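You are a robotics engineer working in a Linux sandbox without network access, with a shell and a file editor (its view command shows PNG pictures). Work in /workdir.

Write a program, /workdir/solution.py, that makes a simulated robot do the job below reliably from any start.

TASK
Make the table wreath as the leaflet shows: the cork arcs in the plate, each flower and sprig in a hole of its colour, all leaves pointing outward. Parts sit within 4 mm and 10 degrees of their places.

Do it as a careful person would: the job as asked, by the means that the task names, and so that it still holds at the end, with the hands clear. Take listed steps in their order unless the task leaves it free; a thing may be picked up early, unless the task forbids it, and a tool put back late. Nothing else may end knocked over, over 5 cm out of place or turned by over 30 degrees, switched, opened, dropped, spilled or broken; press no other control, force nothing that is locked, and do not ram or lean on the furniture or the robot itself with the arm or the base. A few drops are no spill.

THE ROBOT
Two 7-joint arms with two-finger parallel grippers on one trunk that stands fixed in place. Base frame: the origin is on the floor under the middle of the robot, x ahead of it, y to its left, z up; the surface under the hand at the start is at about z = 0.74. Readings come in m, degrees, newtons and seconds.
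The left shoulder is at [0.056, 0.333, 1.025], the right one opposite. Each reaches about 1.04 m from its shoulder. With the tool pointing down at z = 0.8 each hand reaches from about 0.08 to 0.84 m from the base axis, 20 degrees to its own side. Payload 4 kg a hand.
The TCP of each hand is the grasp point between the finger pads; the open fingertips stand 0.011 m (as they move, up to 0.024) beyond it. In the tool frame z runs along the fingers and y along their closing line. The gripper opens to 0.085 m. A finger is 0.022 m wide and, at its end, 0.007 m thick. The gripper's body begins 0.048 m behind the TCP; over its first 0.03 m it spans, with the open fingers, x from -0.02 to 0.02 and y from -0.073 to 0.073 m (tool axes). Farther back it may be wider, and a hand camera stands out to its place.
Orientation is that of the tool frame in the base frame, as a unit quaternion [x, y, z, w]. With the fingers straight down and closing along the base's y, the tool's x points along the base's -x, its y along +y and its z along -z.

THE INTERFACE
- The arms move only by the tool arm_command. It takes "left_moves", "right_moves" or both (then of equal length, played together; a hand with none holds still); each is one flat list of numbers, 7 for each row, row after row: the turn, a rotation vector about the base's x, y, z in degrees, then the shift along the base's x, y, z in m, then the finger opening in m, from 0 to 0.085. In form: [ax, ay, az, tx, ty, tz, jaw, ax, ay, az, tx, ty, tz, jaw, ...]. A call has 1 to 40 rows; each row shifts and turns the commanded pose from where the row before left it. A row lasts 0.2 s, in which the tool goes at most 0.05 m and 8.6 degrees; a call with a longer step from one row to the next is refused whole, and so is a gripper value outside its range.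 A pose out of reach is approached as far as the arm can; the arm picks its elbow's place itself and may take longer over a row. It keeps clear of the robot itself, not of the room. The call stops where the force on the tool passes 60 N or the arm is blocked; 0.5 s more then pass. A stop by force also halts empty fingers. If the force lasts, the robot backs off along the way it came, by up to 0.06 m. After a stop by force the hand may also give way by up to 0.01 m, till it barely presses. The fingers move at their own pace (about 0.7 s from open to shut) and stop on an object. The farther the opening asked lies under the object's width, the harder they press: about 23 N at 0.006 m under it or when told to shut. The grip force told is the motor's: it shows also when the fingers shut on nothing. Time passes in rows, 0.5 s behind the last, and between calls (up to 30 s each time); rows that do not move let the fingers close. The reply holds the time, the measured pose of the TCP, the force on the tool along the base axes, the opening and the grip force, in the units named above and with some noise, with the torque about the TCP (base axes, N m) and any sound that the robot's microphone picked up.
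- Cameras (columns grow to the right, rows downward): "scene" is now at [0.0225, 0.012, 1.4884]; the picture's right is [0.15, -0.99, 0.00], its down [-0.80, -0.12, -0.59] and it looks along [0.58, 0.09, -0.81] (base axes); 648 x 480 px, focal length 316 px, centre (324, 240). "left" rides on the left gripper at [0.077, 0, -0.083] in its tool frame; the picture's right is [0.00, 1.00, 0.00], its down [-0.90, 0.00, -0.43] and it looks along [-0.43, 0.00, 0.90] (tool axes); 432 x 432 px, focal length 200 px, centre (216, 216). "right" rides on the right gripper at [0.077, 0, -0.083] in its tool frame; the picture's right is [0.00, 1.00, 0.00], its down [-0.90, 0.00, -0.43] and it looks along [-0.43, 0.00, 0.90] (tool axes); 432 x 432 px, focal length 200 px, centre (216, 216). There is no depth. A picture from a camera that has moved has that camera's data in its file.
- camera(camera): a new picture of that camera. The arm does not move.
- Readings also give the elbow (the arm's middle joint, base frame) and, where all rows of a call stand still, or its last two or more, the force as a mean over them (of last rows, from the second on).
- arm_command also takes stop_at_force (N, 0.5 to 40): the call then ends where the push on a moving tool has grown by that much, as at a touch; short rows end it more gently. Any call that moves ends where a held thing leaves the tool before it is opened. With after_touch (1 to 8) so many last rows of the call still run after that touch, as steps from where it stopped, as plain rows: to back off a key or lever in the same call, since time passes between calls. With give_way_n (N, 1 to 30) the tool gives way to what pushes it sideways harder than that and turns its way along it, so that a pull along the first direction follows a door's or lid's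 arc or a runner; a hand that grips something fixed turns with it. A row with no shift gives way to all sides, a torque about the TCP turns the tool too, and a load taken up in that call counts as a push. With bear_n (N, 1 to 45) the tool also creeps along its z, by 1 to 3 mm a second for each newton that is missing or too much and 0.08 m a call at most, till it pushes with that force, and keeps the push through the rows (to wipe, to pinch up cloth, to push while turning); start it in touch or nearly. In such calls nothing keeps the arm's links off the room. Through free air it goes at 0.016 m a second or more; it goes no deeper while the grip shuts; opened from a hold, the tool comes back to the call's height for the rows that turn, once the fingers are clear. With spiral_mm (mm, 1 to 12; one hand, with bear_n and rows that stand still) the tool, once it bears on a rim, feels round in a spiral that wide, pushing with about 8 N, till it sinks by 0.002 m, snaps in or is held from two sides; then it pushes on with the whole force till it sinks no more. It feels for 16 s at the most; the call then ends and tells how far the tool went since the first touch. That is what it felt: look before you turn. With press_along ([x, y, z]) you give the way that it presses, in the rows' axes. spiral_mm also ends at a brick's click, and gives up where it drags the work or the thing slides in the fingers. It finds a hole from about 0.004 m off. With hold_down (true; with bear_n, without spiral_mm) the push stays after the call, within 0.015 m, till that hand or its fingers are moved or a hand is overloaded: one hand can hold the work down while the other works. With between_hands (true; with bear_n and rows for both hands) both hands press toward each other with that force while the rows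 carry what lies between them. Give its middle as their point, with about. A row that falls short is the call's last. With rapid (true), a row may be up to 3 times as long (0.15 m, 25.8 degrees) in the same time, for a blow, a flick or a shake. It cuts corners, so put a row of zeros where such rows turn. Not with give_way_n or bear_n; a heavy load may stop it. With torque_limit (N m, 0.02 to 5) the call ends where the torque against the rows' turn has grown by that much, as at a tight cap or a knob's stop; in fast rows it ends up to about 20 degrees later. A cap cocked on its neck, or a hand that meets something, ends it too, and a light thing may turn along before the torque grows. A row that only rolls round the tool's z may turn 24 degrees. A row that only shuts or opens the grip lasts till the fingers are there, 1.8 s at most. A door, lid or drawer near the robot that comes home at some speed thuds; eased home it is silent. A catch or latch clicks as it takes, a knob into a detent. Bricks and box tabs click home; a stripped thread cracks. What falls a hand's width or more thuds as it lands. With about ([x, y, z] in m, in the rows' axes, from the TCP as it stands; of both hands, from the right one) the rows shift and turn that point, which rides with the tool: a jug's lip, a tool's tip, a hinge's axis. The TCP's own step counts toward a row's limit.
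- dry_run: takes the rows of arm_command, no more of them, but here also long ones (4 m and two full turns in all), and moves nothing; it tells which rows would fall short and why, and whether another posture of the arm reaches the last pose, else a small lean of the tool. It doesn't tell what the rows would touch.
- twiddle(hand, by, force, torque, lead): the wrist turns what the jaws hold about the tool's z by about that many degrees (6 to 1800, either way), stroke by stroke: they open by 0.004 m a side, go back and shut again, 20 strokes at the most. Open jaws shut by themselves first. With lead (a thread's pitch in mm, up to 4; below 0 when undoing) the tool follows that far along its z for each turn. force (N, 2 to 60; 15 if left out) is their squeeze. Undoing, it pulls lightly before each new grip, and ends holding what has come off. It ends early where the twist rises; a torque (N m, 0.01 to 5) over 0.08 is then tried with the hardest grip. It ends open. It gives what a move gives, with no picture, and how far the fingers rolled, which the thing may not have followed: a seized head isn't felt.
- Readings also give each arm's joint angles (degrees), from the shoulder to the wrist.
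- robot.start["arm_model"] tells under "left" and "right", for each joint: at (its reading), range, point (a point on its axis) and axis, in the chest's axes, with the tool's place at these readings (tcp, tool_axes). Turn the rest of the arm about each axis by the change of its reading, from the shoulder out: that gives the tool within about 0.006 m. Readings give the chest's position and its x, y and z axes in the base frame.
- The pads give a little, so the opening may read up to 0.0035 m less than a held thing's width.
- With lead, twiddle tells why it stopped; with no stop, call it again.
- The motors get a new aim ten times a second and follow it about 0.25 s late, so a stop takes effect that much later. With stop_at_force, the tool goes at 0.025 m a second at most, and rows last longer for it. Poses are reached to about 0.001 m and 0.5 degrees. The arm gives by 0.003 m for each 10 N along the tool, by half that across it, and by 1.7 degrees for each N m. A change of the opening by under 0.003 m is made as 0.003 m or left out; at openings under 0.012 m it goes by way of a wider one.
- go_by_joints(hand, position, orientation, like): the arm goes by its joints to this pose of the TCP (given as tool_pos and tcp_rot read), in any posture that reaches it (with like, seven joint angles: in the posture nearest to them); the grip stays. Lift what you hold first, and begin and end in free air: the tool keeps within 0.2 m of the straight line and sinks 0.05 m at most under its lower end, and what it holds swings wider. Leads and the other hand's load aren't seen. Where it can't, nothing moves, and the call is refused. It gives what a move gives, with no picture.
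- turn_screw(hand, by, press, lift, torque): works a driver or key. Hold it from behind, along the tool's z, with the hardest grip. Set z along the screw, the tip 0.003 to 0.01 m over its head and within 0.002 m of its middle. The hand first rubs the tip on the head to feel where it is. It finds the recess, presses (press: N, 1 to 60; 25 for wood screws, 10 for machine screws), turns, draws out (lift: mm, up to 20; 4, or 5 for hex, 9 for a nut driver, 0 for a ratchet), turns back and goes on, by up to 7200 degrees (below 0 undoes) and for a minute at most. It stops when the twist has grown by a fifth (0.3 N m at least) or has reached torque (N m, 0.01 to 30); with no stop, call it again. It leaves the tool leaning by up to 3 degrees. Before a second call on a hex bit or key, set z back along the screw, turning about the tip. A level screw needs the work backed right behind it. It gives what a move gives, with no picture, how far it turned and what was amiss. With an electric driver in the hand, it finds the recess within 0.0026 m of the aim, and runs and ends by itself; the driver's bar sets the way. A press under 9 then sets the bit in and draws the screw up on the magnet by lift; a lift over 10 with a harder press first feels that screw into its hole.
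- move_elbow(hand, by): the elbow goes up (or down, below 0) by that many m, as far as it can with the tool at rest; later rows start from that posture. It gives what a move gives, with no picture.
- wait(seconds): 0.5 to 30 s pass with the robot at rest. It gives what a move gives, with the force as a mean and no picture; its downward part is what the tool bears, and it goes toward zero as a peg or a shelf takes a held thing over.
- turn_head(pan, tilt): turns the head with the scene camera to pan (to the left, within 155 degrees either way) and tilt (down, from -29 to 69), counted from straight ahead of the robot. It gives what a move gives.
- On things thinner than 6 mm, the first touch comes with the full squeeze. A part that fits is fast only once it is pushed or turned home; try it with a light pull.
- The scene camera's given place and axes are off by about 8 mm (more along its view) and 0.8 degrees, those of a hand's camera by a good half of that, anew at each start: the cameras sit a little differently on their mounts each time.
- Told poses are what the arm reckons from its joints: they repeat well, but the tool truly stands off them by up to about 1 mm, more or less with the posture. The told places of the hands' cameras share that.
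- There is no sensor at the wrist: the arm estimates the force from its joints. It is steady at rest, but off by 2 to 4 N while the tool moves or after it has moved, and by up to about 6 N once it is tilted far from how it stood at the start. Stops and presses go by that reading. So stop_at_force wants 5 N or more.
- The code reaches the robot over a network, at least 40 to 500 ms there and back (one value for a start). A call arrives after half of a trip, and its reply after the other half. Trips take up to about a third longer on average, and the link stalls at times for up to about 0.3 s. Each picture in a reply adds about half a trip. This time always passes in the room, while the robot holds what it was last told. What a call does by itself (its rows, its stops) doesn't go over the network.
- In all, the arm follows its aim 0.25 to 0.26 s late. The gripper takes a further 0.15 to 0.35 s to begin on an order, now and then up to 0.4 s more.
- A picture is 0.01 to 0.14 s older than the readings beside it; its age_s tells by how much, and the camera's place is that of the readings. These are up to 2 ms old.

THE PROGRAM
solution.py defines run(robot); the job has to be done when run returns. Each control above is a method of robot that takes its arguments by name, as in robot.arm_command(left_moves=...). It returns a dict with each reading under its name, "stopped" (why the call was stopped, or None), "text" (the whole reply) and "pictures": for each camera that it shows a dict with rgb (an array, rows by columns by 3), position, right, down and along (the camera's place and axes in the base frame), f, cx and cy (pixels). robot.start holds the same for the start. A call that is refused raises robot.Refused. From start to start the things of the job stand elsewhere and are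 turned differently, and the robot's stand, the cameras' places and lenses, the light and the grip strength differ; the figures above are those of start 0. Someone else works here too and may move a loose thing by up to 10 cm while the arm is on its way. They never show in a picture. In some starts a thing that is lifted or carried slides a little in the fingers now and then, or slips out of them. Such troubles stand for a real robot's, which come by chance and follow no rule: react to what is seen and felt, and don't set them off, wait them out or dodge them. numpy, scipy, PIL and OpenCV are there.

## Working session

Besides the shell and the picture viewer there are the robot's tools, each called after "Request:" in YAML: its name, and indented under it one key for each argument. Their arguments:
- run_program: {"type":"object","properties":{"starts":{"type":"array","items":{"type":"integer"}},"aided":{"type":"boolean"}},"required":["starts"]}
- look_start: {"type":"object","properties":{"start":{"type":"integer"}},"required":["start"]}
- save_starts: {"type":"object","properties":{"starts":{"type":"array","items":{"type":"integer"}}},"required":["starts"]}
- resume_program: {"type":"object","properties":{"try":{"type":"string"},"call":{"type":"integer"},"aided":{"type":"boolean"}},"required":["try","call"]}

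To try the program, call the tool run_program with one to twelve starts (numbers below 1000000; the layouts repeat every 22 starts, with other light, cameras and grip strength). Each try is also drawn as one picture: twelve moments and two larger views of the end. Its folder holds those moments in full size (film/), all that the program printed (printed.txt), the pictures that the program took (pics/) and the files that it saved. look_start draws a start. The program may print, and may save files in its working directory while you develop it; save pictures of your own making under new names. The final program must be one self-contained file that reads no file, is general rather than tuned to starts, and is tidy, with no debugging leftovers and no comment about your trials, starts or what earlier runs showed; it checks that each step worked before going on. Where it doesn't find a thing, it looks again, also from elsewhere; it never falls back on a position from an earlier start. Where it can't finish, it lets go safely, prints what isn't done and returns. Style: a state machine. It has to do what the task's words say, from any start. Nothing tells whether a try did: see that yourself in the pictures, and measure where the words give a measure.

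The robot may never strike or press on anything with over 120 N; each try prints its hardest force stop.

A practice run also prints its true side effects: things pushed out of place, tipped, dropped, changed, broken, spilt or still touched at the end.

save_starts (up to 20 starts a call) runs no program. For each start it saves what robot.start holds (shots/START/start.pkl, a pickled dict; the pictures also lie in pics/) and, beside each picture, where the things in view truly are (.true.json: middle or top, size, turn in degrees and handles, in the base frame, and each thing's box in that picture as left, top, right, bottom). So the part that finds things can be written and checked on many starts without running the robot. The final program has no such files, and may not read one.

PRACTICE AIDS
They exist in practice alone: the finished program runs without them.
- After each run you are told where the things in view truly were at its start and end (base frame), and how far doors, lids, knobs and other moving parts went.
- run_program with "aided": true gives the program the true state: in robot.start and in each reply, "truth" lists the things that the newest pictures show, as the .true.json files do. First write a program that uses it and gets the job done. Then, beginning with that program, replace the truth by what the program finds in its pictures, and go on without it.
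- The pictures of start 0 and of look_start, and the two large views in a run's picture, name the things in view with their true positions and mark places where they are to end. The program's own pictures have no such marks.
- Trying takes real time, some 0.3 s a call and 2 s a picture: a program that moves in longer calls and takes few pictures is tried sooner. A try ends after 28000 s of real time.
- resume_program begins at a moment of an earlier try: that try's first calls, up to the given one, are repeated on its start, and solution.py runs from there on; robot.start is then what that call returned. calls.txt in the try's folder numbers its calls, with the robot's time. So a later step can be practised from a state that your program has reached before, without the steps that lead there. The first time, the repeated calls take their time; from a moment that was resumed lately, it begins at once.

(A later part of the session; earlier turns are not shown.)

```bash
cd /workdir; cat src/z_job.py
```

```text
# ---------------------------------------------------------------- the job

# Where each hand looks in a survey: x, y outward from the plate, and the view's azimuth (outward) and elevation.
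SURVEY = ((0.70, 0.12, 0, 60), (0.76, 0.36, 30, 58), (0.56, 0.45, 60, 66), (0.52, 0.24, 110, 66),
          (0.36, 0.38, 150, 72), (0.48, 0.26, 200, 66), (0.34, 0.08, 240, 72))
# How each hand looks at the wreath: azimuth, elevation and distance.
MEASURING_VIEWS = ((220, 68, 0.26), (140, 76, 0.17), (60, 66, 0.24), (-30, 56, 0.18), (-90, 28, 0.24))
REVIEWING_VIEWS = ((60, 68, 0.24), (150, 72, 0.24), (230, 68, 0.24))
MOST_SETBACKS = 60


def fit_held_arc(view, tool, guess):
    """A held arc's pose in the tool frame from its rings, or None."""
    arc = tool @ guess
    rings = measure_rings(view, arc)
    if len(rings) < 3:
        near = [found for found in find_arcs(view, arc[2, 3]) if same_arc(found, arc)]
        rings = measure_rings(view, near[0]) if near else {}
    if len(rings) < 3:
        return None
    pixels = view.project(np.array(list(rings.values())))[0]
    spread = np.array([5 * MM, 3 * MM, 2 * MM, 0.01, 0.08, 0.04])

    def slid(x):
        return pose((x * spread)[:3], Rotation.from_rotvec((x * spread)[3:]).as_matrix()) @ guess

    def residuals(x):
        return np.append((view.project(apply(tool @ slid(x), HOLES[list(rings)]))[0] - pixels) / 0.25, x)

    return slid(least_squares(residuals, np.zeros(6)).x)


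class Job:
    """The state machine.  Each state is a method that does one step, checks it and returns the next state."""

    def __init__(self, robot):
        self.rig, self.bench = Rig(robot), Bench()
        self.pilot = Pilot(self.bench)
        self.planner = Planner(self.rig, self.bench, self.pilot)
        self.hands = list(self.rig.hands.values())
        self.held, self.slot, self.own_view = None, None, None
        self.surveys, self.setbacks, self.tries_with_held = 0, 0, 0
        self.survey_due, self.wreath_measured = True, False
        self.reviewed, self.adjustments, self.awry = set(), Counter(), []
        self.trouble_spots = []

    def run(self):
        state = self.choose
        while state:
            _state(self, state)  # DEV
            try:
                state = state()
            except (Setback, self.rig.robot.Refused, np.linalg.LinAlgError) as setback:
                print(f"{state.__name__}: {setback}")
                self.setbacks += 1
                state = None if state == self.finish else self.recover if self.setbacks < MOST_SETBACKS else self.finish
        self.report()

    # ---- helpers

    def take_turn(self, hand):
        self.pilot.rest(hand.other)
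        return hand

    def hold(self, held):
        self.held = held
        for hand in self.hands:
            hand.load = np.zeros((0, 4))
        if held:
            held.hand.load = moved_balls(held.pose, held.kind.balls if held.kind else arc_balls())

    @staticmethod
    def grips(hand, grasp):
        """Whether the hand holds a thing by that grasp; a light grip that has slackened is made good first."""
        if grasp.light and hand.force < 0.7 * LIGHT_GRIP:
            hand.squeeze(grasp.width)
        return hand.force > 4 and 0.35 * grasp.width < hand.opening < grasp.width + 5 * MM

    def check_hold(self):
        if not self.grips(self.held.hand, self.held.grasp):
            raise Setback("the thing has left the fingers")

    def troubles_at(self, place):
        return sum(length((place - spot)[:2]) < 0.035 for spot in self.trouble_spots)

    def least_gap(self, place):
        """The room that the fingers must have there: less each time that taking a thing has failed."""
        return MM * (0.5 - 1.5 * min(self.troubles_at(place) - 1, 4))

    def wait_over(self, move):
        self.take_turn(move.hand).grip(move.grasp.wide)
        self.pilot.travel(move.hand, move.posture)
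        return self.pilot.look(move.hand)

    def close_on(self, move, target):
        """Brings the open fingers round a thing and shuts them; draws back where that goes wrong."""
        hand, grasp = move.hand, move.grasp
        if hand.line(drawn_back(target, 0.035), step=0.025) and hand.line(target, step=5 * MM, stop_at_force=9):
            hand.settle(target, 0.6 * MM)
            if grasp.light:
                hand.squeeze(grasp.width)
            else:
                hand.grip(0)
            print("  gripped", grasp.family, hand.opening, hand.force, np.round(difference(hand.tool, target)[0] / MM, 1))  # DEV
            if self.grips(hand, grasp):
                return
            hand.grip(max(grasp.wide, hand.opening + 6 * MM))
        self.planner.failed.append(target)
        self.pilot.rise(hand, 0.035)
        raise Setback(f"the fingers did not get round the {grasp.family}")

    def let_go(self, spare=8 * MM, back=0.03):
        hand = self.held.hand
        hand.grip(hand.opening + spare)
        self.hold(None)
        self.pilot.rise(hand, back)

    @staticmethod
    def press_down(hand, target, beyond):
        """Lowers the hand gently to the target and a little beyond; tells how far over it something bore it."""
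        hand.line(shifted(target, -beyond * Z), step=2 * MM, stop_at_force=6)
        return hand.tool[2, 3] - target[2, 3]

    def views_of_wreath(self, hands, angles):
        views = []
        for hand in hands:
            self.take_turn(hand)
            views += [self.pilot.look_along(hand, self.bench.plate[:3, 3], distance, elevation, hand.side * azimuth)
                      for azimuth, elevation, distance in angles]
        for view in views:
            view.blank(self.bench.leaflet)
        return views

    def spot_from_afar(self):
        """Roughly where the plate is, by the head's camera, which looks round if need be."""
        pan, tilt = self.rig.readings["head pan, tilt"]
        for aside in (0, 25, -25):
            if aside:
                self.rig.readings = self.rig.robot.turn_head(pan=pan + aside, tilt=tilt)
            view = self.rig.look("scene")
            plate = spot_plate([view])
            if plate is not None:
                return view, plate
        raise Setback("no plate in sight")

    def find_plate_again(self, hand):
        """Locates the plate afresh with a free hand, after it has not been where it was."""
        self.take_turn(hand)
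        self.pilot.rest(hand)
        plate = self.spot_from_afar()[1]
        self.bench.locate_plate(self.pilot.look_round(hand, plate, 0.25, 70, 3))

    # ---- states

    def choose(self):
        """Picks the next step in the leaflet's order."""
        bench = self.bench
        if self.survey_due:
            return self.survey
        if len(bench.seated_arcs) < 4:
            return self.fetch_arc
        if not self.wreath_measured:
            return self.measure_wreath
        for kind in KINDS:
            if bench.free_holes(kind):
                return self.fetch_part
            if kind not in self.reviewed and kind is not ROSE:
                return self.review
        return self.finish

    def survey(self):
        """Looks over the whole table, each time from somewhat other places."""
        bench, pilot, first = self.bench, self.pilot, not self.rig.sightings
        for hand in self.hands:
            pilot.rest(hand)
        scene, plate = self.spot_from_afar()
        if first and (leaflet := find_leaflet([scene], plate)) is not None:
            bench.leaflet = leaflet_balls(leaflet)
        shift = 0.04 * heading(137.5 * self.surveys) * min(self.surveys, 1)
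        self.surveys += 1
        views = []
        for hand in self.hands:
            self.take_turn(hand)
            views += [pilot.look_along(hand, shift + (x, plate[1] + hand.side * y, TABLE), 0.35, elevation,
                                       hand.side * azimuth) for x, y, azimuth, elevation in SURVEY]
        if first:
            self.rig.calibrate(views, TABLE + ARC_HEIGHT)
        if (leaflet := find_leaflet(views, plate)) is not None:
            bench.leaflet = leaflet_balls(leaflet)
        for view in views:
            view.blank(bench.leaflet)
        bench.racks = find_racks(views) or bench.racks
        bench.locate_plate(views)
        bench.loose_arcs = bench.locate_arcs(views) if len(bench.seated_arcs) < 4 else []
        bench.draw_relief()
        bench.locate_parts(views, np.array([np.mean(SEARCH_X), bench.plate[1, 3], TABLE]), (0.4, 0.59))
        bench.find_leads(views)
        print("  survey", bench.plate[:2, 3], bearing(bench.plate[:3, 0]), len(bench.loose_arcs), len(bench.racks), [sum(p.kind is k for p in bench.loose_parts) for k in KINDS])  # DEV
        self.survey_due = False
        return self.choose

    def fetch_arc(self):
        bench, planner = self.bench, self.planner
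        if not bench.loose_arcs:
            self.survey_due = True
            raise Setback("no loose arc is known")
        far_first = sorted(range(4), key=lambda slot: -apply(bench.slot(slot), ARC_MIDDLE)[0])
        slots = [slot for slot in far_first[:2 if len(bench.seated_arcs) < 2 else 4] if slot not in bench.seated_arcs]
        arc, self.slot, move = planner.arc_move(bench.loose_arcs, slots, MM * (0.5 - min(self.setbacks, 5)))
        hand, view = move.hand, self.wait_over(move)
        bench.loose_arcs = [other for other in bench.loose_arcs if other is not arc]
        seen = refit_arc([view], arc)
        if seen is None or not same_arc(seen, arc, 6 * MM):
            self.survey_due = True
            raise Setback("the arc is not where it was")
        self.survey_due = True
        self.close_on(move, seen @ move.grasp.tool)
        self.survey_due, self.tries_with_held = False, 0
        self.hold(Held(hand, None, move.grasp, inverse(hand.tool) @ seen))
        bench.draw_relief()
        self.pilot.rise(hand)
        self.check_hold()
        return self.seat_arc

    def seat_arc(self):
        """Measures the held arc and the plate in one picture, and lowers the arc into its quarter."""
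        bench, held, hand = self.bench, self.held, self.take_turn(self.held.hand)
        self.pilot.go(hand, [bench.slot(self.slot) @ pose((-0.07, 0, 0.076)) @ inverse(held.pose)])
        self.check_hold()
        view = self.pilot.look(hand)
        in_hand = fit_held_arc(view, hand.tool, held.pose)
        if in_hand is None:
            raise Setback("the held arc's rings don't show")
        self.hold(held._replace(pose=in_hand))
        for piece in apply(hand.tool @ in_hand, ARC_PIECES):
            view.block(piece)
        before = bench.plate
        try:
            bench.locate_plate([view])
        except Setback:
            self.find_plate_again(hand.other)
            raise
        print("  arc in hand", np.round(difference(held.pose, in_hand)[0] / MM, 1), difference(held.pose, in_hand)[1].round(1), "plate", bench.plate[:2, 3], bearing(bench.plate[:3, 0]))  # DEV
        if length(difference(before, bench.plate)[0]) > 0.01:
            raise Setback("the plate was not where it had been")
        hand.line(shifted(bench.slot(self.slot) @ inverse(in_hand), 0.06 * Z))
        for nudge in 1.2 * MM * np.array([0 * X, Y, -Y]):
            target = bench.slot(self.slot) @ pose(nudge) @ inverse(in_hand)
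            hand.settle(shifted(target, 0.012 * Z))
            over = self.press_down(hand, target, 2 * MM)
            print("  arc over", round(over / MM, 1), self.rig.readings["stopped"])  # DEV
            if over < 2 * MM:
                break
            hand.line(shifted(target, 0.014 * Z))
            if (in_hand := fit_held_arc(self.pilot.look(hand), hand.tool, in_hand)) is None:
                raise Setback("the arc has slid in the fingers")
        else:
            raise Setback("the arc does not go into its place")
        self.let_go()
        return self.check_arc

    def check_arc(self):
        bench, slot = self.bench, self.bench.slot(self.slot)
        hand = min(self.hands, key=lambda one: length(one.tool[:3, 3] - slot[:3, 3]))
        hand.grip(OPEN)
        self.survey_due = True
        arc = refit_arc([self.pilot.look(hand)], slot)
        print("  arc seated", None if arc is None else (apply(inverse(slot) @ arc, HOLES[[0, 3]]) - HOLES[[0, 3]])[:, :2].ravel().round(4) / MM)  # DEV
        if arc is None or length(apply(arc, HOLES) - apply(slot, HOLES)).max() > 3 * MM:
            raise Setback("the arc does not sit in its place")
        self.survey_due = False
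        bench.seated_arcs[self.slot] = arc
        bench.draw_relief()
        return self.choose

    def measure_wreath(self):
        """Measures the holes with both hands, which also ties the hands' calibrations together."""
        bench = self.bench
        views = self.views_of_wreath(self.hands, MEASURING_VIEWS)
        self.rig.calibrate(views, CORK_TOP)
        bench.locate_plate(views)
        arcs = {slot: refit_arc(views, arc) for slot, arc in bench.seated_arcs.items()}
        bench.seated_arcs = {slot: arc for slot, arc in arcs.items() if arc is not None}
        print("  wreath", bench.plate[:2, 3], bearing(bench.plate[:3, 0]), [(hand.joint_offsets.round(2), (self.rig.mounts[hand.name][:3, 3] / MM).round(1)) for hand in self.hands])  # DEV
        if len(bench.seated_arcs) < 4:
            self.survey_due = True
            raise Setback("an arc is not in its place")
        bench.draw_relief()
        self.wreath_measured = True
        return self.choose

    def fetch_part(self):
        bench, kind = self.bench, next(kind for kind in KINDS if self.bench.free_holes(kind))
        known = [part for part in bench.loose_parts if part.kind is kind]
        if not known:
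            known = [lead for lead in bench.leads if lead.kind is kind][:1]
            bench.leads = [lead for lead in bench.leads if not any(lead is other for other in known)]
        if not known:
            self.survey_due = True
            raise Setback(f"no loose {kind.name} is known")
        wanted = min(known, key=lambda part: self.troubles_at(part.middle) + length(part.middle - bench.plate[:3, 3]))
        looks = 2 + min(self.troubles_at(wanted.middle), 1)
        self.trouble_spots.append(wanted.middle)
        views = self.pilot.look_round(self.take_turn(self.planner.hand_for(wanted.middle)), wanted.centre, 0.16, 55, looks)
        bench.locate_parts(views, wanted.middle, (0.05, 0.05))
        near = [part for part in bench.loose_parts if part.kind is kind and length(part.middle - wanted.middle) < 0.05]
        if not near:
            raise Setback(f"the {kind.name} is not where it was")
        part = min(near, key=lambda part: length(part.middle - wanted.middle))
        move = self.planner.part_move(part, self.least_gap(wanted.middle))
        last = Silhouette(self.wait_over(move), kind, part.middle)
        seen = Fitter([last] + silhouettes_of(views, kind, part.middle), bench).refine(part.pose)
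        fit = Fitter([last], bench).judge(seen)
        print("  part", kind.name, part.middle.round(4), round(part.tilt), np.round(fit[1:], 2), np.round(difference(part.pose, seen)[0] / MM, 1), difference(part.pose, seen)[1].round(1))  # DEV
        _show("part", [last] + silhouettes_of(views, kind, part.middle), seen)  # DEV
        if fit.missed > 0.25 or fit.seen < 0.3 or length(Part(kind, seen).balls - part.balls).max() > 7 * MM:
            raise Setback(f"the {kind.name} does not lie as it seemed to")
        self.close_on(move, seen @ move.grasp.tool)
        bench.loose_parts = [other for other in bench.loose_parts if other is not part]
        self.hold(Held(move.hand, kind, move.grasp, inverse(move.hand.tool) @ seen))
        self.tries_with_held = 0
        self.pilot.rise(move.hand)
        self.check_hold()
        self.trouble_spots = [spot for spot in self.trouble_spots if length(spot - wanted.middle) > 0.02]
        return self.carry

    def carry(self):
        """Decides what to do with the thing in the hand."""
        self.check_hold()
        self.tries_with_held += 1
        if self.tries_with_held > 8:
            return self.put_down
        if not self.held.kind:
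            return self.seat_arc
        return self.inspect if self.planner.planting(self.held) else self.hand_over

    def refit_held(self, sights):
        """Fits the held part anew to views, out of which the other parts are taken first."""
        held = self.held
        for view, _ in sights:
            for part in [*self.bench.loose_parts, *self.bench.planted.values()]:
                if part.kind.leafy or part.kind is held.kind:
                    view.blank(part.balls)
        _held(self, sights)  # DEV
        self.hold(held._replace(pose=fit_held_part(sights, held.kind, held.pose, held.grasp)))

    def hand_over(self):
        giver, kind = self.take_turn(self.held.hand), self.held.kind
        posture, spun, move = self.planner.handover(self.held)
        self.hold(self.held._replace(pose=spun))
        taker = move.hand
        self.pilot.travel(giver, posture)
        self.check_hold()
        taker.grip(move.grasp.wide)
        self.pilot.travel(taker, move.posture)
        self.refit_held([(self.rig.look(hand.name), giver.tool) for hand in (giver, taker)])
        if length(moved_balls(spun, kind.balls) - giver.load).max() > 7 * MM:
            return self.carry
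        part = giver.tool @ self.held.pose
        self.close_on(move, part @ move.grasp.tool)
        giver.grip(giver.opening + 0.011)
        self.hold(Held(taker, kind, move.grasp, inverse(taker.tool) @ part))
        giver.line(drawn_back(giver.aim, 0.04), drawn_back(giver.aim, 0.1), step=0.02)
        return self.carry

    def inspect(self):
        """Has the other hand look at the stem from two sides, to know how the part sits in the fingers."""
        held, station = self.held, self.planner.station + 0.04 * Z
        hand, watcher = held.hand, held.hand.other
        seat = self.planner.planting(held)[1]
        yaws = np.arange(-180, 180, 15)
        stands = [pose(station - held.kind.middle, turn(Z, yaw) @ seat[:3, :3]) @ inverse(held.pose) for yaw in yaws]
        if length(hand.tool[:3, 3] - station) > 0.1:
            self.take_turn(hand)
        self.pilot.aim_camera(watcher, station - 0.02 * Z, 0.18 + 0.02 * (self.tries_with_held % 3 == 0), 0,
                              lambda azimuth: abs(wrap(azimuth + watcher.side * 95)) / 15)
        first = yaws[self.pilot.go(hand, stands, np.abs(np.abs(yaws) - 90) / 25)]
        sights = [(self.rig.look(watcher.name), hand.tool)]
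        self.pilot.go(hand, stands, np.abs(yaws) / 40 + np.maximum(70 - np.abs(wrap(yaws - first, 180)), 0) / 4)
        self.check_hold()
        self.own_view = self.rig.look(hand.name)
        self.refit_held(sights + [(self.rig.look(watcher.name), hand.tool), (self.own_view, hand.tool)])
        return self.plant if self.planner.planting(self.held) else self.carry

    def slide_since(self, earlier, view):
        return picture_shift(earlier, view, apply(self.held.hand.tool, self.held.hand.load[:, :3]))

    def plant(self):
        bench, held, hand = self.bench, self.held, self.take_turn(self.held.hand)
        hole, seat = self.planner.planting(held)
        target = seat @ inverse(held.pose)
        self.pilot.go(hand, [shifted(target, (HOVER + HOLE_DEPTH) * Z)])
        self.check_hold()
        view = self.rig.look(hand.name)
        if self.slide_since(self.own_view, view) > 1.0 * MM:
            raise Setback(f"the {held.kind.name} has slid in the fingers")
        offsets = bench.ring_offsets([view])
        near = [offset for other, offset in offsets.items() if length(bench.mouth(other) - bench.mouth(hole)) < 0.08]
        print("  rings", hole, len(offsets), len(near), None if hole not in offsets else (offsets[hole][:2] / MM).round(1), near and (np.median(near, 0)[:2] / MM).round(1))  # DEV
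        offset = offsets.get(hole, np.median(near, 0) if near else None)
        if offset is None or length(offset) > 3.5 * MM:
            before = bench.mouth(hole)
            self.find_plate_again(hand.other)
            if length(bench.mouth(hole) - before) > 2 * MM:
                raise Setback("the plate was not where it had been")
            self.take_turn(hand)
            self.pilot.go(hand, [shifted(target, (HOVER + HOLE_DEPTH) * Z)])
            offset = bench.mouth(hole) - before
        else:
            bench.shift_arc(hole[0], offset)
        target = shifted(target, offset)
        hand.settle(shifted(target, (HOLE_DEPTH + 4 * MM) * Z))
        over = self.press_down(hand, target, 1.5 * MM)
        slide = self.slide_since(view, self.rig.look(hand.name))
        print("  over", round(over / MM, 1), self.rig.readings["stopped"], "slide", round(slide / MM, 1), "lateral", (difference(hand.tool, target)[0] / MM).round(1))  # DEV
        self.check_hold()
        if over > 12 * MM or slide > 3.5 * MM:
            raise Setback(f"the {held.kind.name} did not go into its hole")
        self.let_go()
        bench.planted[hole] = Part(held.kind, bench.seat(hole))
        self.slot = hole
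        if over > 1.5 * MM:
            self.tamp(hand, hole)
        return self.check_planted

    def tamp(self, hand, hole):
        """Presses a part home with the shut fingers."""
        top = self.bench.mouth(hole) + (self.bench.planted[hole].kind.height - HOLE_DEPTH + tip_reach(0)) * Z
        targets = [pose(top, turn(Z, yaw) @ DOWN) for yaw in range(0, 360, 30)]
        hand.grip(0)
        target = targets[self.pilot.go(hand, [shifted(T, 0.03 * Z) for T in targets])]
        hand.line(shifted(target, 0.016 * Z))
        over = self.press_down(hand, target, 3 * MM)
        print("  tamped", round(over / MM, 1))  # DEV
        self.pilot.rise(hand)

    def examine(self, views, hole):
        """The part in the hole as the views show it, or None where it is not there."""
        bench, kind = self.bench, self.bench.planted[hole].kind
        seat = bench.seat(hole)
        silhouettes = silhouettes_of(views, kind, apply(seat, kind.middle))
        if not silhouettes:
            return None
        guesses = [seat @ pose(axes=turn(Z, yaw)) for yaw in range(0, 360, 10 if kind.leafy else 360)]
        fit = Fitter(silhouettes, bench).best(guesses, 1)
        part = Part(kind, fit.pose)
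        off = part.middle - apply(seat, kind.middle)
        if len(silhouettes) == 1:
            off = np.cross(off, unit(silhouettes[0].view.eye - part.middle))
        print("  examine", hole, kind.name, np.round(fit[2:4], 2), (off / MM).round(1), round(wrap(bearing(part.pose[:3, 0]) - bearing(seat[:3, 0])), 1), round(part.tilt, 1), _truth(part.centre, bench))  # DEV
        _show("exam%d%d" % hole, silhouettes, fit.pose)  # DEV
        return part if fit.seen > 0.35 and fit.missed < 0.25 and length(off[:2]) < 7 * MM and off[2] < 0.014 else None

    def check_planted(self):
        hole, mouth = self.slot, self.bench.mouth(self.slot)
        hand = min(self.hands, key=lambda one: length(one.tool[:3, 3] - mouth))
        hand.grip(OPEN)
        if not (self.examine([self.pilot.look(hand)], hole)
                or self.examine(self.pilot.look_round(hand, mouth, 0.17, 62), hole)):
            self.survey_due = True
            raise Setback(f"the {self.bench.planted.pop(hole).kind.name} does not stand in its hole")
        return self.choose

    def review(self):
        """Looks at all that is planted, and lists what is missing, stands proud or is turned."""
        bench = self.bench
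        views = self.views_of_wreath(self.hands, REVIEWING_VIEWS)
        bench.locate_plate(views)
        final = not any(bench.free_holes(kind) for kind in KINDS)
        self.awry = []
        for hole in list(bench.planted):
            part = self.examine(views, hole)
            if part:
                bench.planted[hole] = part
                if bench.stands_proud(hole) or bench.twist(hole) > (6.5 if final else 4.5):
                    self.awry.append(hole)
            else:
                self.survey_due = True
                del bench.planted[hole]
        if any(self.adjustments[hole] < 2 for hole in self.awry):
            return self.adjust
        if not self.survey_due:
            self.reviewed.add(BUTTERCUP if final else SPRIG)
        return self.choose

    def adjust(self):
        """Presses home each part that stands proud, and turns each sprig whose leaf is off."""
        bench = self.bench
        for hole in [hole for hole in self.awry if self.adjustments[hole] < 2]:
            self.adjustments[hole] += 1
            if bench.stands_proud(hole):
                self.tamp(self.take_turn(self.planner.hand_for(bench.mouth(hole))), hole)
                continue
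            move = self.planner.adjusting_move(hole)
            self.wait_over(move)
            self.close_on(move, move.target)
            mouth, spin = bench.mouth(hole), bearing(bench.seat(hole)[:3, 0]) - bearing(bench.planted[hole].pose[:3, 0])
            move.hand.settle(flat_pose(mouth, spin) @ pose(-mouth) @ move.target)
            move.hand.grip(move.hand.opening + 8 * MM)
            self.pilot.rise(move.hand, 0.03)
            bench.planted[hole] = Part(SPRIG, bench.seat(hole))
        return self.choose

    def put_down(self):
        """Lays the held thing on the freest spot of the table beside the plate."""
        bench, hand = self.bench, self.take_turn(self.held.hand)
        spots = [bench.plate[:3, 3] + (dx, side * dy, TABLE - CORK_TOP)
                 for dx in (0, 0.05, 0.1) for dy in (0.18, 0.2) for side in (-1, 1)]
        targets, costs = [], []
        for spot, yaw in itertools.product(spots, range(0, 360, 45)):
            T = pose(spot, turn(Z, yaw) @ DOWN @ turn(Y, 0 if self.held.kind else -self.held.grasp.lean))
            load = moved_balls(T, hand.load)
            T = shifted(T, (FLIGHT + 5 * MM - min(headroom(T, hand.boxes), (load[:, 2] - load[:, 3]).min() - TABLE)) * Z)
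            gaps = cKDTree(bench.obstacles(spot)[:, :2]).query(load[:, :2])[0] - load[:, 3]
            targets.append(T)
            costs.append(200 * max(0.03 - gaps.min(), 0))
        self.pilot.go(hand, targets, np.array(costs))
        self.press_down(hand, shifted(hand.tool, -(FLIGHT + 4 * MM) * Z), 0.0)
        self.let_go(0.014)
        self.survey_due = True
        return self.choose

    def recover(self):
        """Gets the hands clear after a setback, and goes on with what is still held."""
        if self.held and not self.grips(self.held.hand, self.held.grasp):
            self.held.hand.grip(self.held.grasp.wide)
            self.hold(None)
            self.survey_due = True
        for hand in self.hands:
            self.pilot.rise(hand)
        return self.carry if self.held else self.choose

    def finish(self):
        if self.held:
            self.put_down()
        for hand in self.hands:
            self.pilot.rise(hand)
            self.pilot.rest(hand)

    def report(self):
        bench = self.bench
        missing = {"arc": 4 - len(bench.seated_arcs)}
        for kind in KINDS:
            missing[kind.name] = 4 * HOLE_COLOURS.count(kind.hole) - sum(p.kind is kind for p in bench.planted.values())
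        undone = [f"{count} {name}(s) not in place" for name, count in missing.items() if count]
        undone += [f"{len(self.awry)} part(s) awry"] if self.awry else []
        print("Not done: " + ", ".join(undone) if undone else "The wreath is made.")


def run(robot):
    Job(robot).run()
```

```bash
cd /workdir; cat src/a_head.py src/b_kin.py src/b_tool.py src/c_vision.py
```

```text
"""Make the table wreath: cork arcs into the plate, then sprigs, roses and buttercups into their holes.

Lengths are in m and angles in degrees.  A pose is a 4 x 4 matrix.  A part's frame has its origin at the tip of the
stem, z up the stem and x along the leaf.
"""
import itertools
from collections import Counter, namedtuple

import cv2
import numpy as np
from scipy.optimize import least_squares
from scipy.spatial import cKDTree
from scipy.spatial.distance import cdist
from scipy.spatial.transform import Rotation

MM = 0.001
HANDS = ("left", "right")
OTHER = {"left": "right", "right": "left"}
SIDE = {"left": 1.0, "right": -1.0}
X, Y, Z = np.eye(3)
DOWN = np.diag([-1.0, 1.0, -1.0])
OPEN = 0.085
TABLE = 0.74


class Setback(Exception):
    """A step did not work out; the state machine decides how to go on."""


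# ---------------------------------------------------------------- geometry

def unit(v):
    v = np.asarray(v, float)
    return v / np.maximum(np.linalg.norm(v, axis=-1, keepdims=True), 1e-12)


def length(v):
    return np.linalg.norm(v, axis=-1)


def turn(axis, degrees):
    return Rotation.from_rotvec(unit(axis) * np.radians(degrees)).as_matrix()


def pose(place=(0, 0, 0), axes=np.eye(3)):
    T = np.eye(4)
    T[:3, :3], T[:3, 3] = axes, place
    return T


def inverse(T):
    return pose(-T[:3, :3].T @ T[:3, 3], T[:3, :3].T)


def apply(T, points):
    return np.asarray(points) @ T[:3, :3].T + T[:3, 3]


def shifted(T, by):
    return pose(T[:3, 3] + by, T[:3, :3])


def frame(z, y):
    """Axes with the given z, and y as near to the given one as can be."""
    z = unit(z)
    x = unit(np.cross(y, z))
    return np.stack([x, np.cross(z, x), z], axis=1)


def angle_between(a, b):
    return float(np.degrees(np.arccos(np.clip(unit(a) @ unit(b), -1, 1))))


def bearing(v):
    return float(np.degrees(np.arctan2(v[1], v[0])))


def heading(degrees):
    a = np.radians(degrees)
    return np.stack([np.cos(a), np.sin(a), np.zeros_like(a)], axis=-1)


def wrap(degrees, period=360.0):
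    return (degrees + period / 2) % period - period / 2


def difference(A, B):
    """The shift and the turn (a rotation vector in degrees) that take pose A to pose B."""
    return B[:3, 3] - A[:3, 3], np.degrees(Rotation.from_matrix(B[:3, :3] @ A[:3, :3].T).as_rotvec())


def blend(A, B, share):
    shift, spin = difference(A, B)
    return pose(A[:3, 3] + share * shift, Rotation.from_rotvec(np.radians(spin) * share).as_matrix() @ A[:3, :3])


# ---------------------------------------------------------------- arm kinematics

class Arm:
    """Forward and inverse kinematics of one arm, for many postures at a time."""

    EASY = np.array([0.0, 35.0, -35.0, 95.0, 25.0, 60.0, 20.0])
    STIFFNESS = np.array([0.4, 1.0, 1.0, 0.2, 0.35, 0.2, 0.15]) / 60.0 ** 2

    def __init__(self, model, chest):
        self.rest = np.array(model["at"])
        self.low, self.high = np.array(model["range"]).T
        self.points = apply(chest, np.array(model["point"]))
        self.axes = unit(np.array(model["axis"]) @ chest[:3, :3].T)
        self.tool = chest @ pose(model["tcp"], Rotation.from_matrix(np.array(model["tool_axes"]).T).as_matrix())
        self.cross = np.cross(np.eye(3)[None], self.axes[:, None, :])

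    def forward(self, q):
        """Tool poses, joint places and joint axes of the postures q (n x 7)."""
        a = np.radians(np.atleast_2d(q) - self.rest)[:, :, None, None]
        turns = np.eye(3) + np.sin(a) * self.cross + (1 - np.cos(a)) * (self.cross @ self.cross)
        R, t = np.tile(np.eye(3), (len(a), 1, 1)), np.zeros((len(a), 3))
        places, axes = [], []
        for j in range(7):
            places.append(R @ self.points[j] + t)
            axes.append(R @ self.axes[j])
            R = R @ turns[:, j]
            t = places[-1] - R @ self.points[j]
        T = np.tile(np.eye(4), (len(a), 1, 1))
        T[:, :3, :3], T[:, :3, 3] = R @ self.tool[:3, :3], R @ self.tool[:3, 3] + t
        return T, np.stack(places, 1), np.stack(axes, 1)

    def strain(self, q):
        """How awkward postures are (far from easy, near a stop, wrist or elbow straight), and its slope."""
        near_stop = np.maximum(q - (self.high - 25), 0) + np.minimum(q - (self.low + 25), 0)
        straight, stretched = np.maximum(28 - np.abs(q[:, 5]), 0), np.maximum(50 - q[:, 3], 0)
        cost = (self.STIFFNESS * (q - self.EASY) ** 2 + (near_stop / 12) ** 2).sum(1)
        cost += (straight / 11) ** 2 + (stretched / 13) ** 2
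        slope = 2 * self.STIFFNESS * (q - self.EASY) + near_stop / 72
        slope[:, 5] -= 2 * straight / 11 ** 2 * np.sign(q[:, 5])
        return cost, slope

    def refine(self, targets, q, relax=True):
        """Postures near q that reach the targets, with their strain (infinite where they don't reach)."""
        q, steps = np.array(q, float), 36 if relax else 12
        for step in range(steps):
            T, places, axes = self.forward(q)
            spin = Rotation.from_matrix(targets[:, :3, :3] @ T[:, :3, :3].transpose(0, 2, 1)).as_rotvec()
            error = np.concatenate([targets[:, :3, 3] - T[:, :3, 3], 0.3 * spin], 1)
            J = np.concatenate([np.cross(axes, T[:, None, :3, 3] - places), 0.3 * axes], 2)
            pseudo = J @ np.linalg.inv(J.transpose(0, 2, 1) @ J + 2e-4 * np.eye(6))
            move = np.degrees((pseudo @ error[:, :, None])[:, :, 0])
            if relax and 5 < step < steps - 5:
                ease = np.clip(-120 * self.strain(q)[1], -8, 8)[:, :, None]
                move += (ease - pseudo @ (J.transpose(0, 2, 1) @ ease))[:, :, 0]
            q += move * np.minimum(1, 35 / np.maximum(np.abs(move).max(1, keepdims=True), 1e-9))
            q[:, 6] = wrap(q[:, 6]) if relax and step < 8 else q[:, 6]
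            q = np.clip(q, self.low + 3, self.high - 3)
        sound = (length(error) < 1.5 * MM) & (places[:, 3:, 2].min(1) > TABLE + 0.12)
        return q, np.where(sound, self.strain(q)[0], np.inf)

    def solve(self, targets):
        """The easiest posture for each target, and its strain."""
        targets = np.asarray(targets).reshape(-1, 4, 4)
        seeds = np.array([[0, 40, -35, 90, 25, 60, 100], [0, 40, -35, 90, 25, 60, -100],
                          [-20, 65, -65, 100, 110, 55, 0], [10, 45, -20, 95, -40, -50, 0]], float)
        q, cost = self.refine(np.repeat(targets, len(seeds), 0), np.tile(seeds, (len(targets), 1)))
        cost = (cost + 1.5 * (q[:, 5] < 0)).reshape(len(targets), -1)
        best, rows = cost.argmin(1), np.arange(len(targets))
        return q.reshape(len(targets), -1, 7)[rows, best], cost[rows, best]


# ---------------------------------------------------------------- the gripper's shape

CAMERA_MOUNT = pose((0.0768, 0, -0.0833), frame((-0.4305, 0, 0.9026), (-0.9026, 0, -0.4305)))
CORNERS = np.array(list(itertools.product((-1.0, 1.0), repeat=3)))
FINGER_AND_PALM_BOXES = 11


def tip_reach(opening):
    """How far the fingertips stand beyond the TCP."""
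    return np.sqrt(0.057 ** 2 - ((opening - 0.013) / 2) ** 2) - 0.0328


def gripper_boxes(opening, narrowest=None):
    """Middles and half sizes of boxes in the tool frame that hold the gripper as it closes down to `narrowest`."""
    narrowest = opening if narrowest is None else narrowest
    inner, outer, tip = narrowest / 2 / MM, opening / 2 / MM, tip_reach(narrowest) / MM
    rear = tip_reach(opening) / MM
    finger = [(-11, 11, inner, outer + 7.5, rear - 8, tip),
              (-11, 11, inner, outer + 12.5, rear - 39, tip - 7),
              (-19.5, 19.5, inner, outer + 31, rear - 58, tip - 39),
              (-19.5, 19.5, inner / 2, min(outer + 50, 76), rear - 76, tip - 58),
              (-19.5, 19.5, 0, min(outer + 62, 77), -100, tip - 74)]
    mirrored = [(x0, x1, -y1, -y0, z0, z1) for x0, x1, y0, y1, z0, z1 in finger]
    body = [(-20, 20, -30, 30, -80, -50), (-38, 38, -40, 40, -160, -78), (-56, -30, -25, 25, -124, -82),
            (30, 100, -19, 19, -125, -80), (30, 87, -46, 46, -180, -128), (-38, 38, -38, 38, -330, -160)]
    limits = np.array(finger + mirrored + body).reshape(-1, 3, 2) * MM
    return limits.mean(2), (limits[..., 1] - limits[..., 0]) / 2


def box_corners(boxes):
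    return boxes[0][:, None] + boxes[1][:, None] * CORNERS


def box_edges(boxes):
    """Balls of no size along the edges of the boxes, closer together on the small ones."""
    points = []
    for corners, half in zip(box_corners(boxes), boxes[1]):
        for a, b in itertools.combinations(corners, 2):
            if np.count_nonzero(a != b) == 1:
                points.append(np.linspace(a, b, 2 + int(length(a - b) / np.clip(half.min(), 4 * MM, 20 * MM))))
    return np.pad(np.concatenate(points), ((0, 0), (0, 1)))


def moved_balls(T, balls):
    return np.column_stack([apply(T, balls[:, :3]), balls[:, 3]])


def clearance(tool, boxes, balls, enough=0.02):
    """The gap between the gripper at the pose `tool` and balls (x, y, z, radius), counted up to `enough`."""
    local = ((balls[:, :3] - tool[:3, 3]) @ tool[:3, :3]).astype(np.float32)
    low, high = (boxes[0] - boxes[1]).min(0), (boxes[0] + boxes[1]).max(0)
    near = ((local > low - enough - balls[:, 3:]) & (local < high + enough + balls[:, 3:])).all(1)
    if not near.any():
        return enough
    beyond = np.abs(local[near, None] - boxes[0].astype(np.float32)) - boxes[1].astype(np.float32)
    gaps = np.sqrt((np.maximum(beyond, 0) ** 2).sum(2)) + np.minimum(beyond.max(2), 0)
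    return min(enough, float((gaps.min(1) - balls[near, 3]).min()))


def headroom(tool, boxes):
    """How far the gripper's lowest corner is over the table."""
    return float(apply(tool, box_corners(boxes))[..., 2].min() - TABLE)

# ---------------------------------------------------------------- pictures

TABLE_TINT = np.array([1.217, 1.0, 0.684])


def colour_scores(rgb):
    """For each colour of the job a picture that is positive where a pixel has that colour."""
    R, G, B = np.moveaxis(rgb, -1, 0)
    return {
        "green": np.minimum(G - (0.84 + 0.0008 * G) * R - 1, 0.7 * (0.78 * G - B - 1.5)),
        "yellow": np.minimum.reduce([0.36 * G - B - 2, R - 1.08 * G, 1.55 * G - R, G - 36]),
        "pink": np.maximum(np.minimum(R - 1.45 * G - 5, 2 * (B - 0.90 * G - 1)),
                           np.minimum(R - 1.95 * G - 8, 2 * (B - 0.68 * G - 1))),
        "white": np.minimum.reduce([B - 0.80 * G, 1.17 * G - R, 0.3 * (G - 85)]),
        "plate": np.minimum.reduce([R - 1.32 * G, 0.88 * G - B, B - 0.36 * G, R - 25]),
    }


class View:
    """A picture with the pose of its camera (x to the right, y down, z along the view)."""

    def __init__(self, camera, picture, gain):
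        self.camera, self.f = camera, picture["f"]
        self.centre = np.array([picture["cx"], picture["cy"]]) - 0.5
        axes = Rotation.from_matrix(np.stack([picture["right"], picture["down"], picture["along"]], 1))
        self.pose = self.told = pose(picture["position"], axes.as_matrix())
        self.joints = None
        self.rgb = picture["rgb"].astype(np.float32) * np.float32(gain)
        self.blocked = np.zeros(self.rgb.shape[:2], np.uint8)
        self.scores = colour_scores(cv2.GaussianBlur(self.rgb, (0, 0), 0.6))

    @property
    def eye(self):
        return self.pose[:3, 3]

    def project(self, points):
        """Pixels and depths of points."""
        local = (np.asarray(points) - self.eye) @ self.pose[:3, :3]
        depth = np.maximum(local[..., 2], MM)
        return self.centre + self.f * local[..., :2] / depth[..., None], depth

    def on_level(self, pixels, z):
        """Where the rays through pixels meet the height z."""
        flat = (np.asarray(pixels, float) - self.centre) / self.f
        rays = np.concatenate([flat, np.ones_like(flat[..., :1])], -1) @ self.pose[:3, :3].T
        return self.eye + rays * (z - self.eye[2]) / np.minimum(rays[..., 2:], -1e-3)

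    def sample(self, image, points, outside=0.0):
        return sample(image, self.project(points)[0], outside)

    def sees(self, points):
        return self.sample(self.blocked, points, outside=1) == 0

    def block(self, points):
        """Marks the outline of these points as hidden."""
        pixels, depth = self.project(points)
        if depth.max() > 5 * MM:
            cv2.fillConvexPoly(self.blocked, cv2.convexHull(np.clip(pixels, -2e4, 2e4).astype(np.int32)), 1)

    def blank(self, balls):
        """Takes the colours of a thing out of the picture, and marks it as hidden."""
        ahead = balls[self.project(balls[:, :3])[1] > 0.02, :3]
        if len(ahead):
            outline = np.zeros_like(self.blocked)
            pixels = self.project(ahead[:, None] + 6 * MM * CORNERS)[0].reshape(-1, 2)
            cv2.fillConvexPoly(outline, cv2.convexHull(np.clip(pixels, -2e4, 2e4).astype(np.int32)), 1)
            self.blocked |= outline
            for score in self.scores.values():
                score[outline > 0] = -9


def sample(image, pixels, outside=0.0):
    """An image's values between its pixels."""
    flat = np.clip(pixels, -1e4, 1e4).astype(np.float32).reshape(-1, 2)
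    grid = np.concatenate([flat, np.zeros((-len(flat) % 256, 2), np.float32)]).reshape(-1, 256, 2)
    values = cv2.remap(image, grid, None, cv2.INTER_LINEAR, borderValue=(outside,) * 3)
    return values.reshape(-1, *image.shape[2:])[:len(flat)].reshape(pixels.shape[:-1] + image.shape[2:])


def level_grid(xs, ys, z):
    return np.stack(np.broadcast_arrays(np.asarray(xs)[:, None], np.asarray(ys)[None, :], z), -1)


def white_balance(view):
    """The gains that give the table its known tint."""
    top = level_grid(np.linspace(0.3, 0.7, 60), np.linspace(-0.35, 0.45, 120), TABLE).reshape(-1, 3)
    seen = view.sample(view.rgb, top[view.sees(top)]) + 1
    wood = seen[(seen[:, 1] > np.percentile(seen[:, 1], 35)) & (seen[:, 2] < 0.92 * seen[:, 0])]
    return TABLE_TINT / np.median(wood / wood[:, 1:2], 0)


def find_edges(view, image, points, outward, reach, step):
    """How far outward from the points the image falls most steeply, and by how much it falls there."""
    offsets = np.arange(-reach, reach + step / 2, step)
    along = points[:, None] + offsets[:, None] * outward[:, None]
    profile = view.sample(image, along)
    fall = cv2.GaussianBlur(profile[:, :-4] - profile[:, 4:], (5, 1), 0)
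    rows, peak = np.arange(len(points)), fall[:, 1:-1].argmax(1) + 1
    before, top, after = (fall[rows, peak + k] for k in (-1, 0, 1))
    between = np.clip(0.5 * (after - before) / np.maximum(2 * top - before - after, 1e-6), -1, 1)
    return offsets[peak + 2] + step * between, top * view.sees(along).all(1)


def fit_circle(offsets, outward, usable, slack, stiffness=0.5):
    """The shift and growth of a circle that explain its edge offsets, and the edges that agree."""
    design = np.column_stack([outward[:, :2], np.ones(len(outward))])
    weight = usable.astype(float)
    for scale in (4, 3, 2, 1.5, 1, 1):
        normal = design.T * weight @ design + np.diag([0.05, 0.05, stiffness])
        fit = np.linalg.solve(normal, design.T @ (weight * offsets))
        miss = np.abs(offsets - design @ fit)
        weight = usable / (1 + (miss / (scale * slack)) ** 2) ** 2
    return np.append(fit[:2], 0), fit[2], usable & (miss < 1.5 * slack)


RING_RADIUS = {"green": 7.9 * MM, "pink": 8.55 * MM, "yellow": 8.3 * MM}
RING_CONTRAST = {"green": (-1.0, 0.8, 0.0), "pink": (0.3, -1.0, 0.9), "yellow": (0.0, 0.8, -1.0)}


def measure_ring(view, colour, guess):
    """The middle of the coloured ring round a hole, or None where it does not show well."""
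    image = view.rgb @ np.float32(RING_CONTRAST[colour])
    outward, middle = heading(np.arange(0, 360, 7.5)), np.array(guess, float)
    pixel = length(middle - view.eye) / view.f
    for reach in (5 * MM, 3 * MM, 2.5 * MM):
        offsets, fall = find_edges(view, image, middle + RING_RADIUS[colour] * outward, outward,
                                   reach + pixel, 0.35 * pixel)
        shift, growth, good = fit_circle(offsets, outward, fall > max(5.0, 0.3 * np.median(fall)), 0.4 * pixel)
        middle += shift
    round_enough = good.mean() > 0.55 and length(outward[good].mean(0)) < 0.5
    return middle if round_enough and abs(growth) < 0.7 * MM + 0.3 * pixel else None
```

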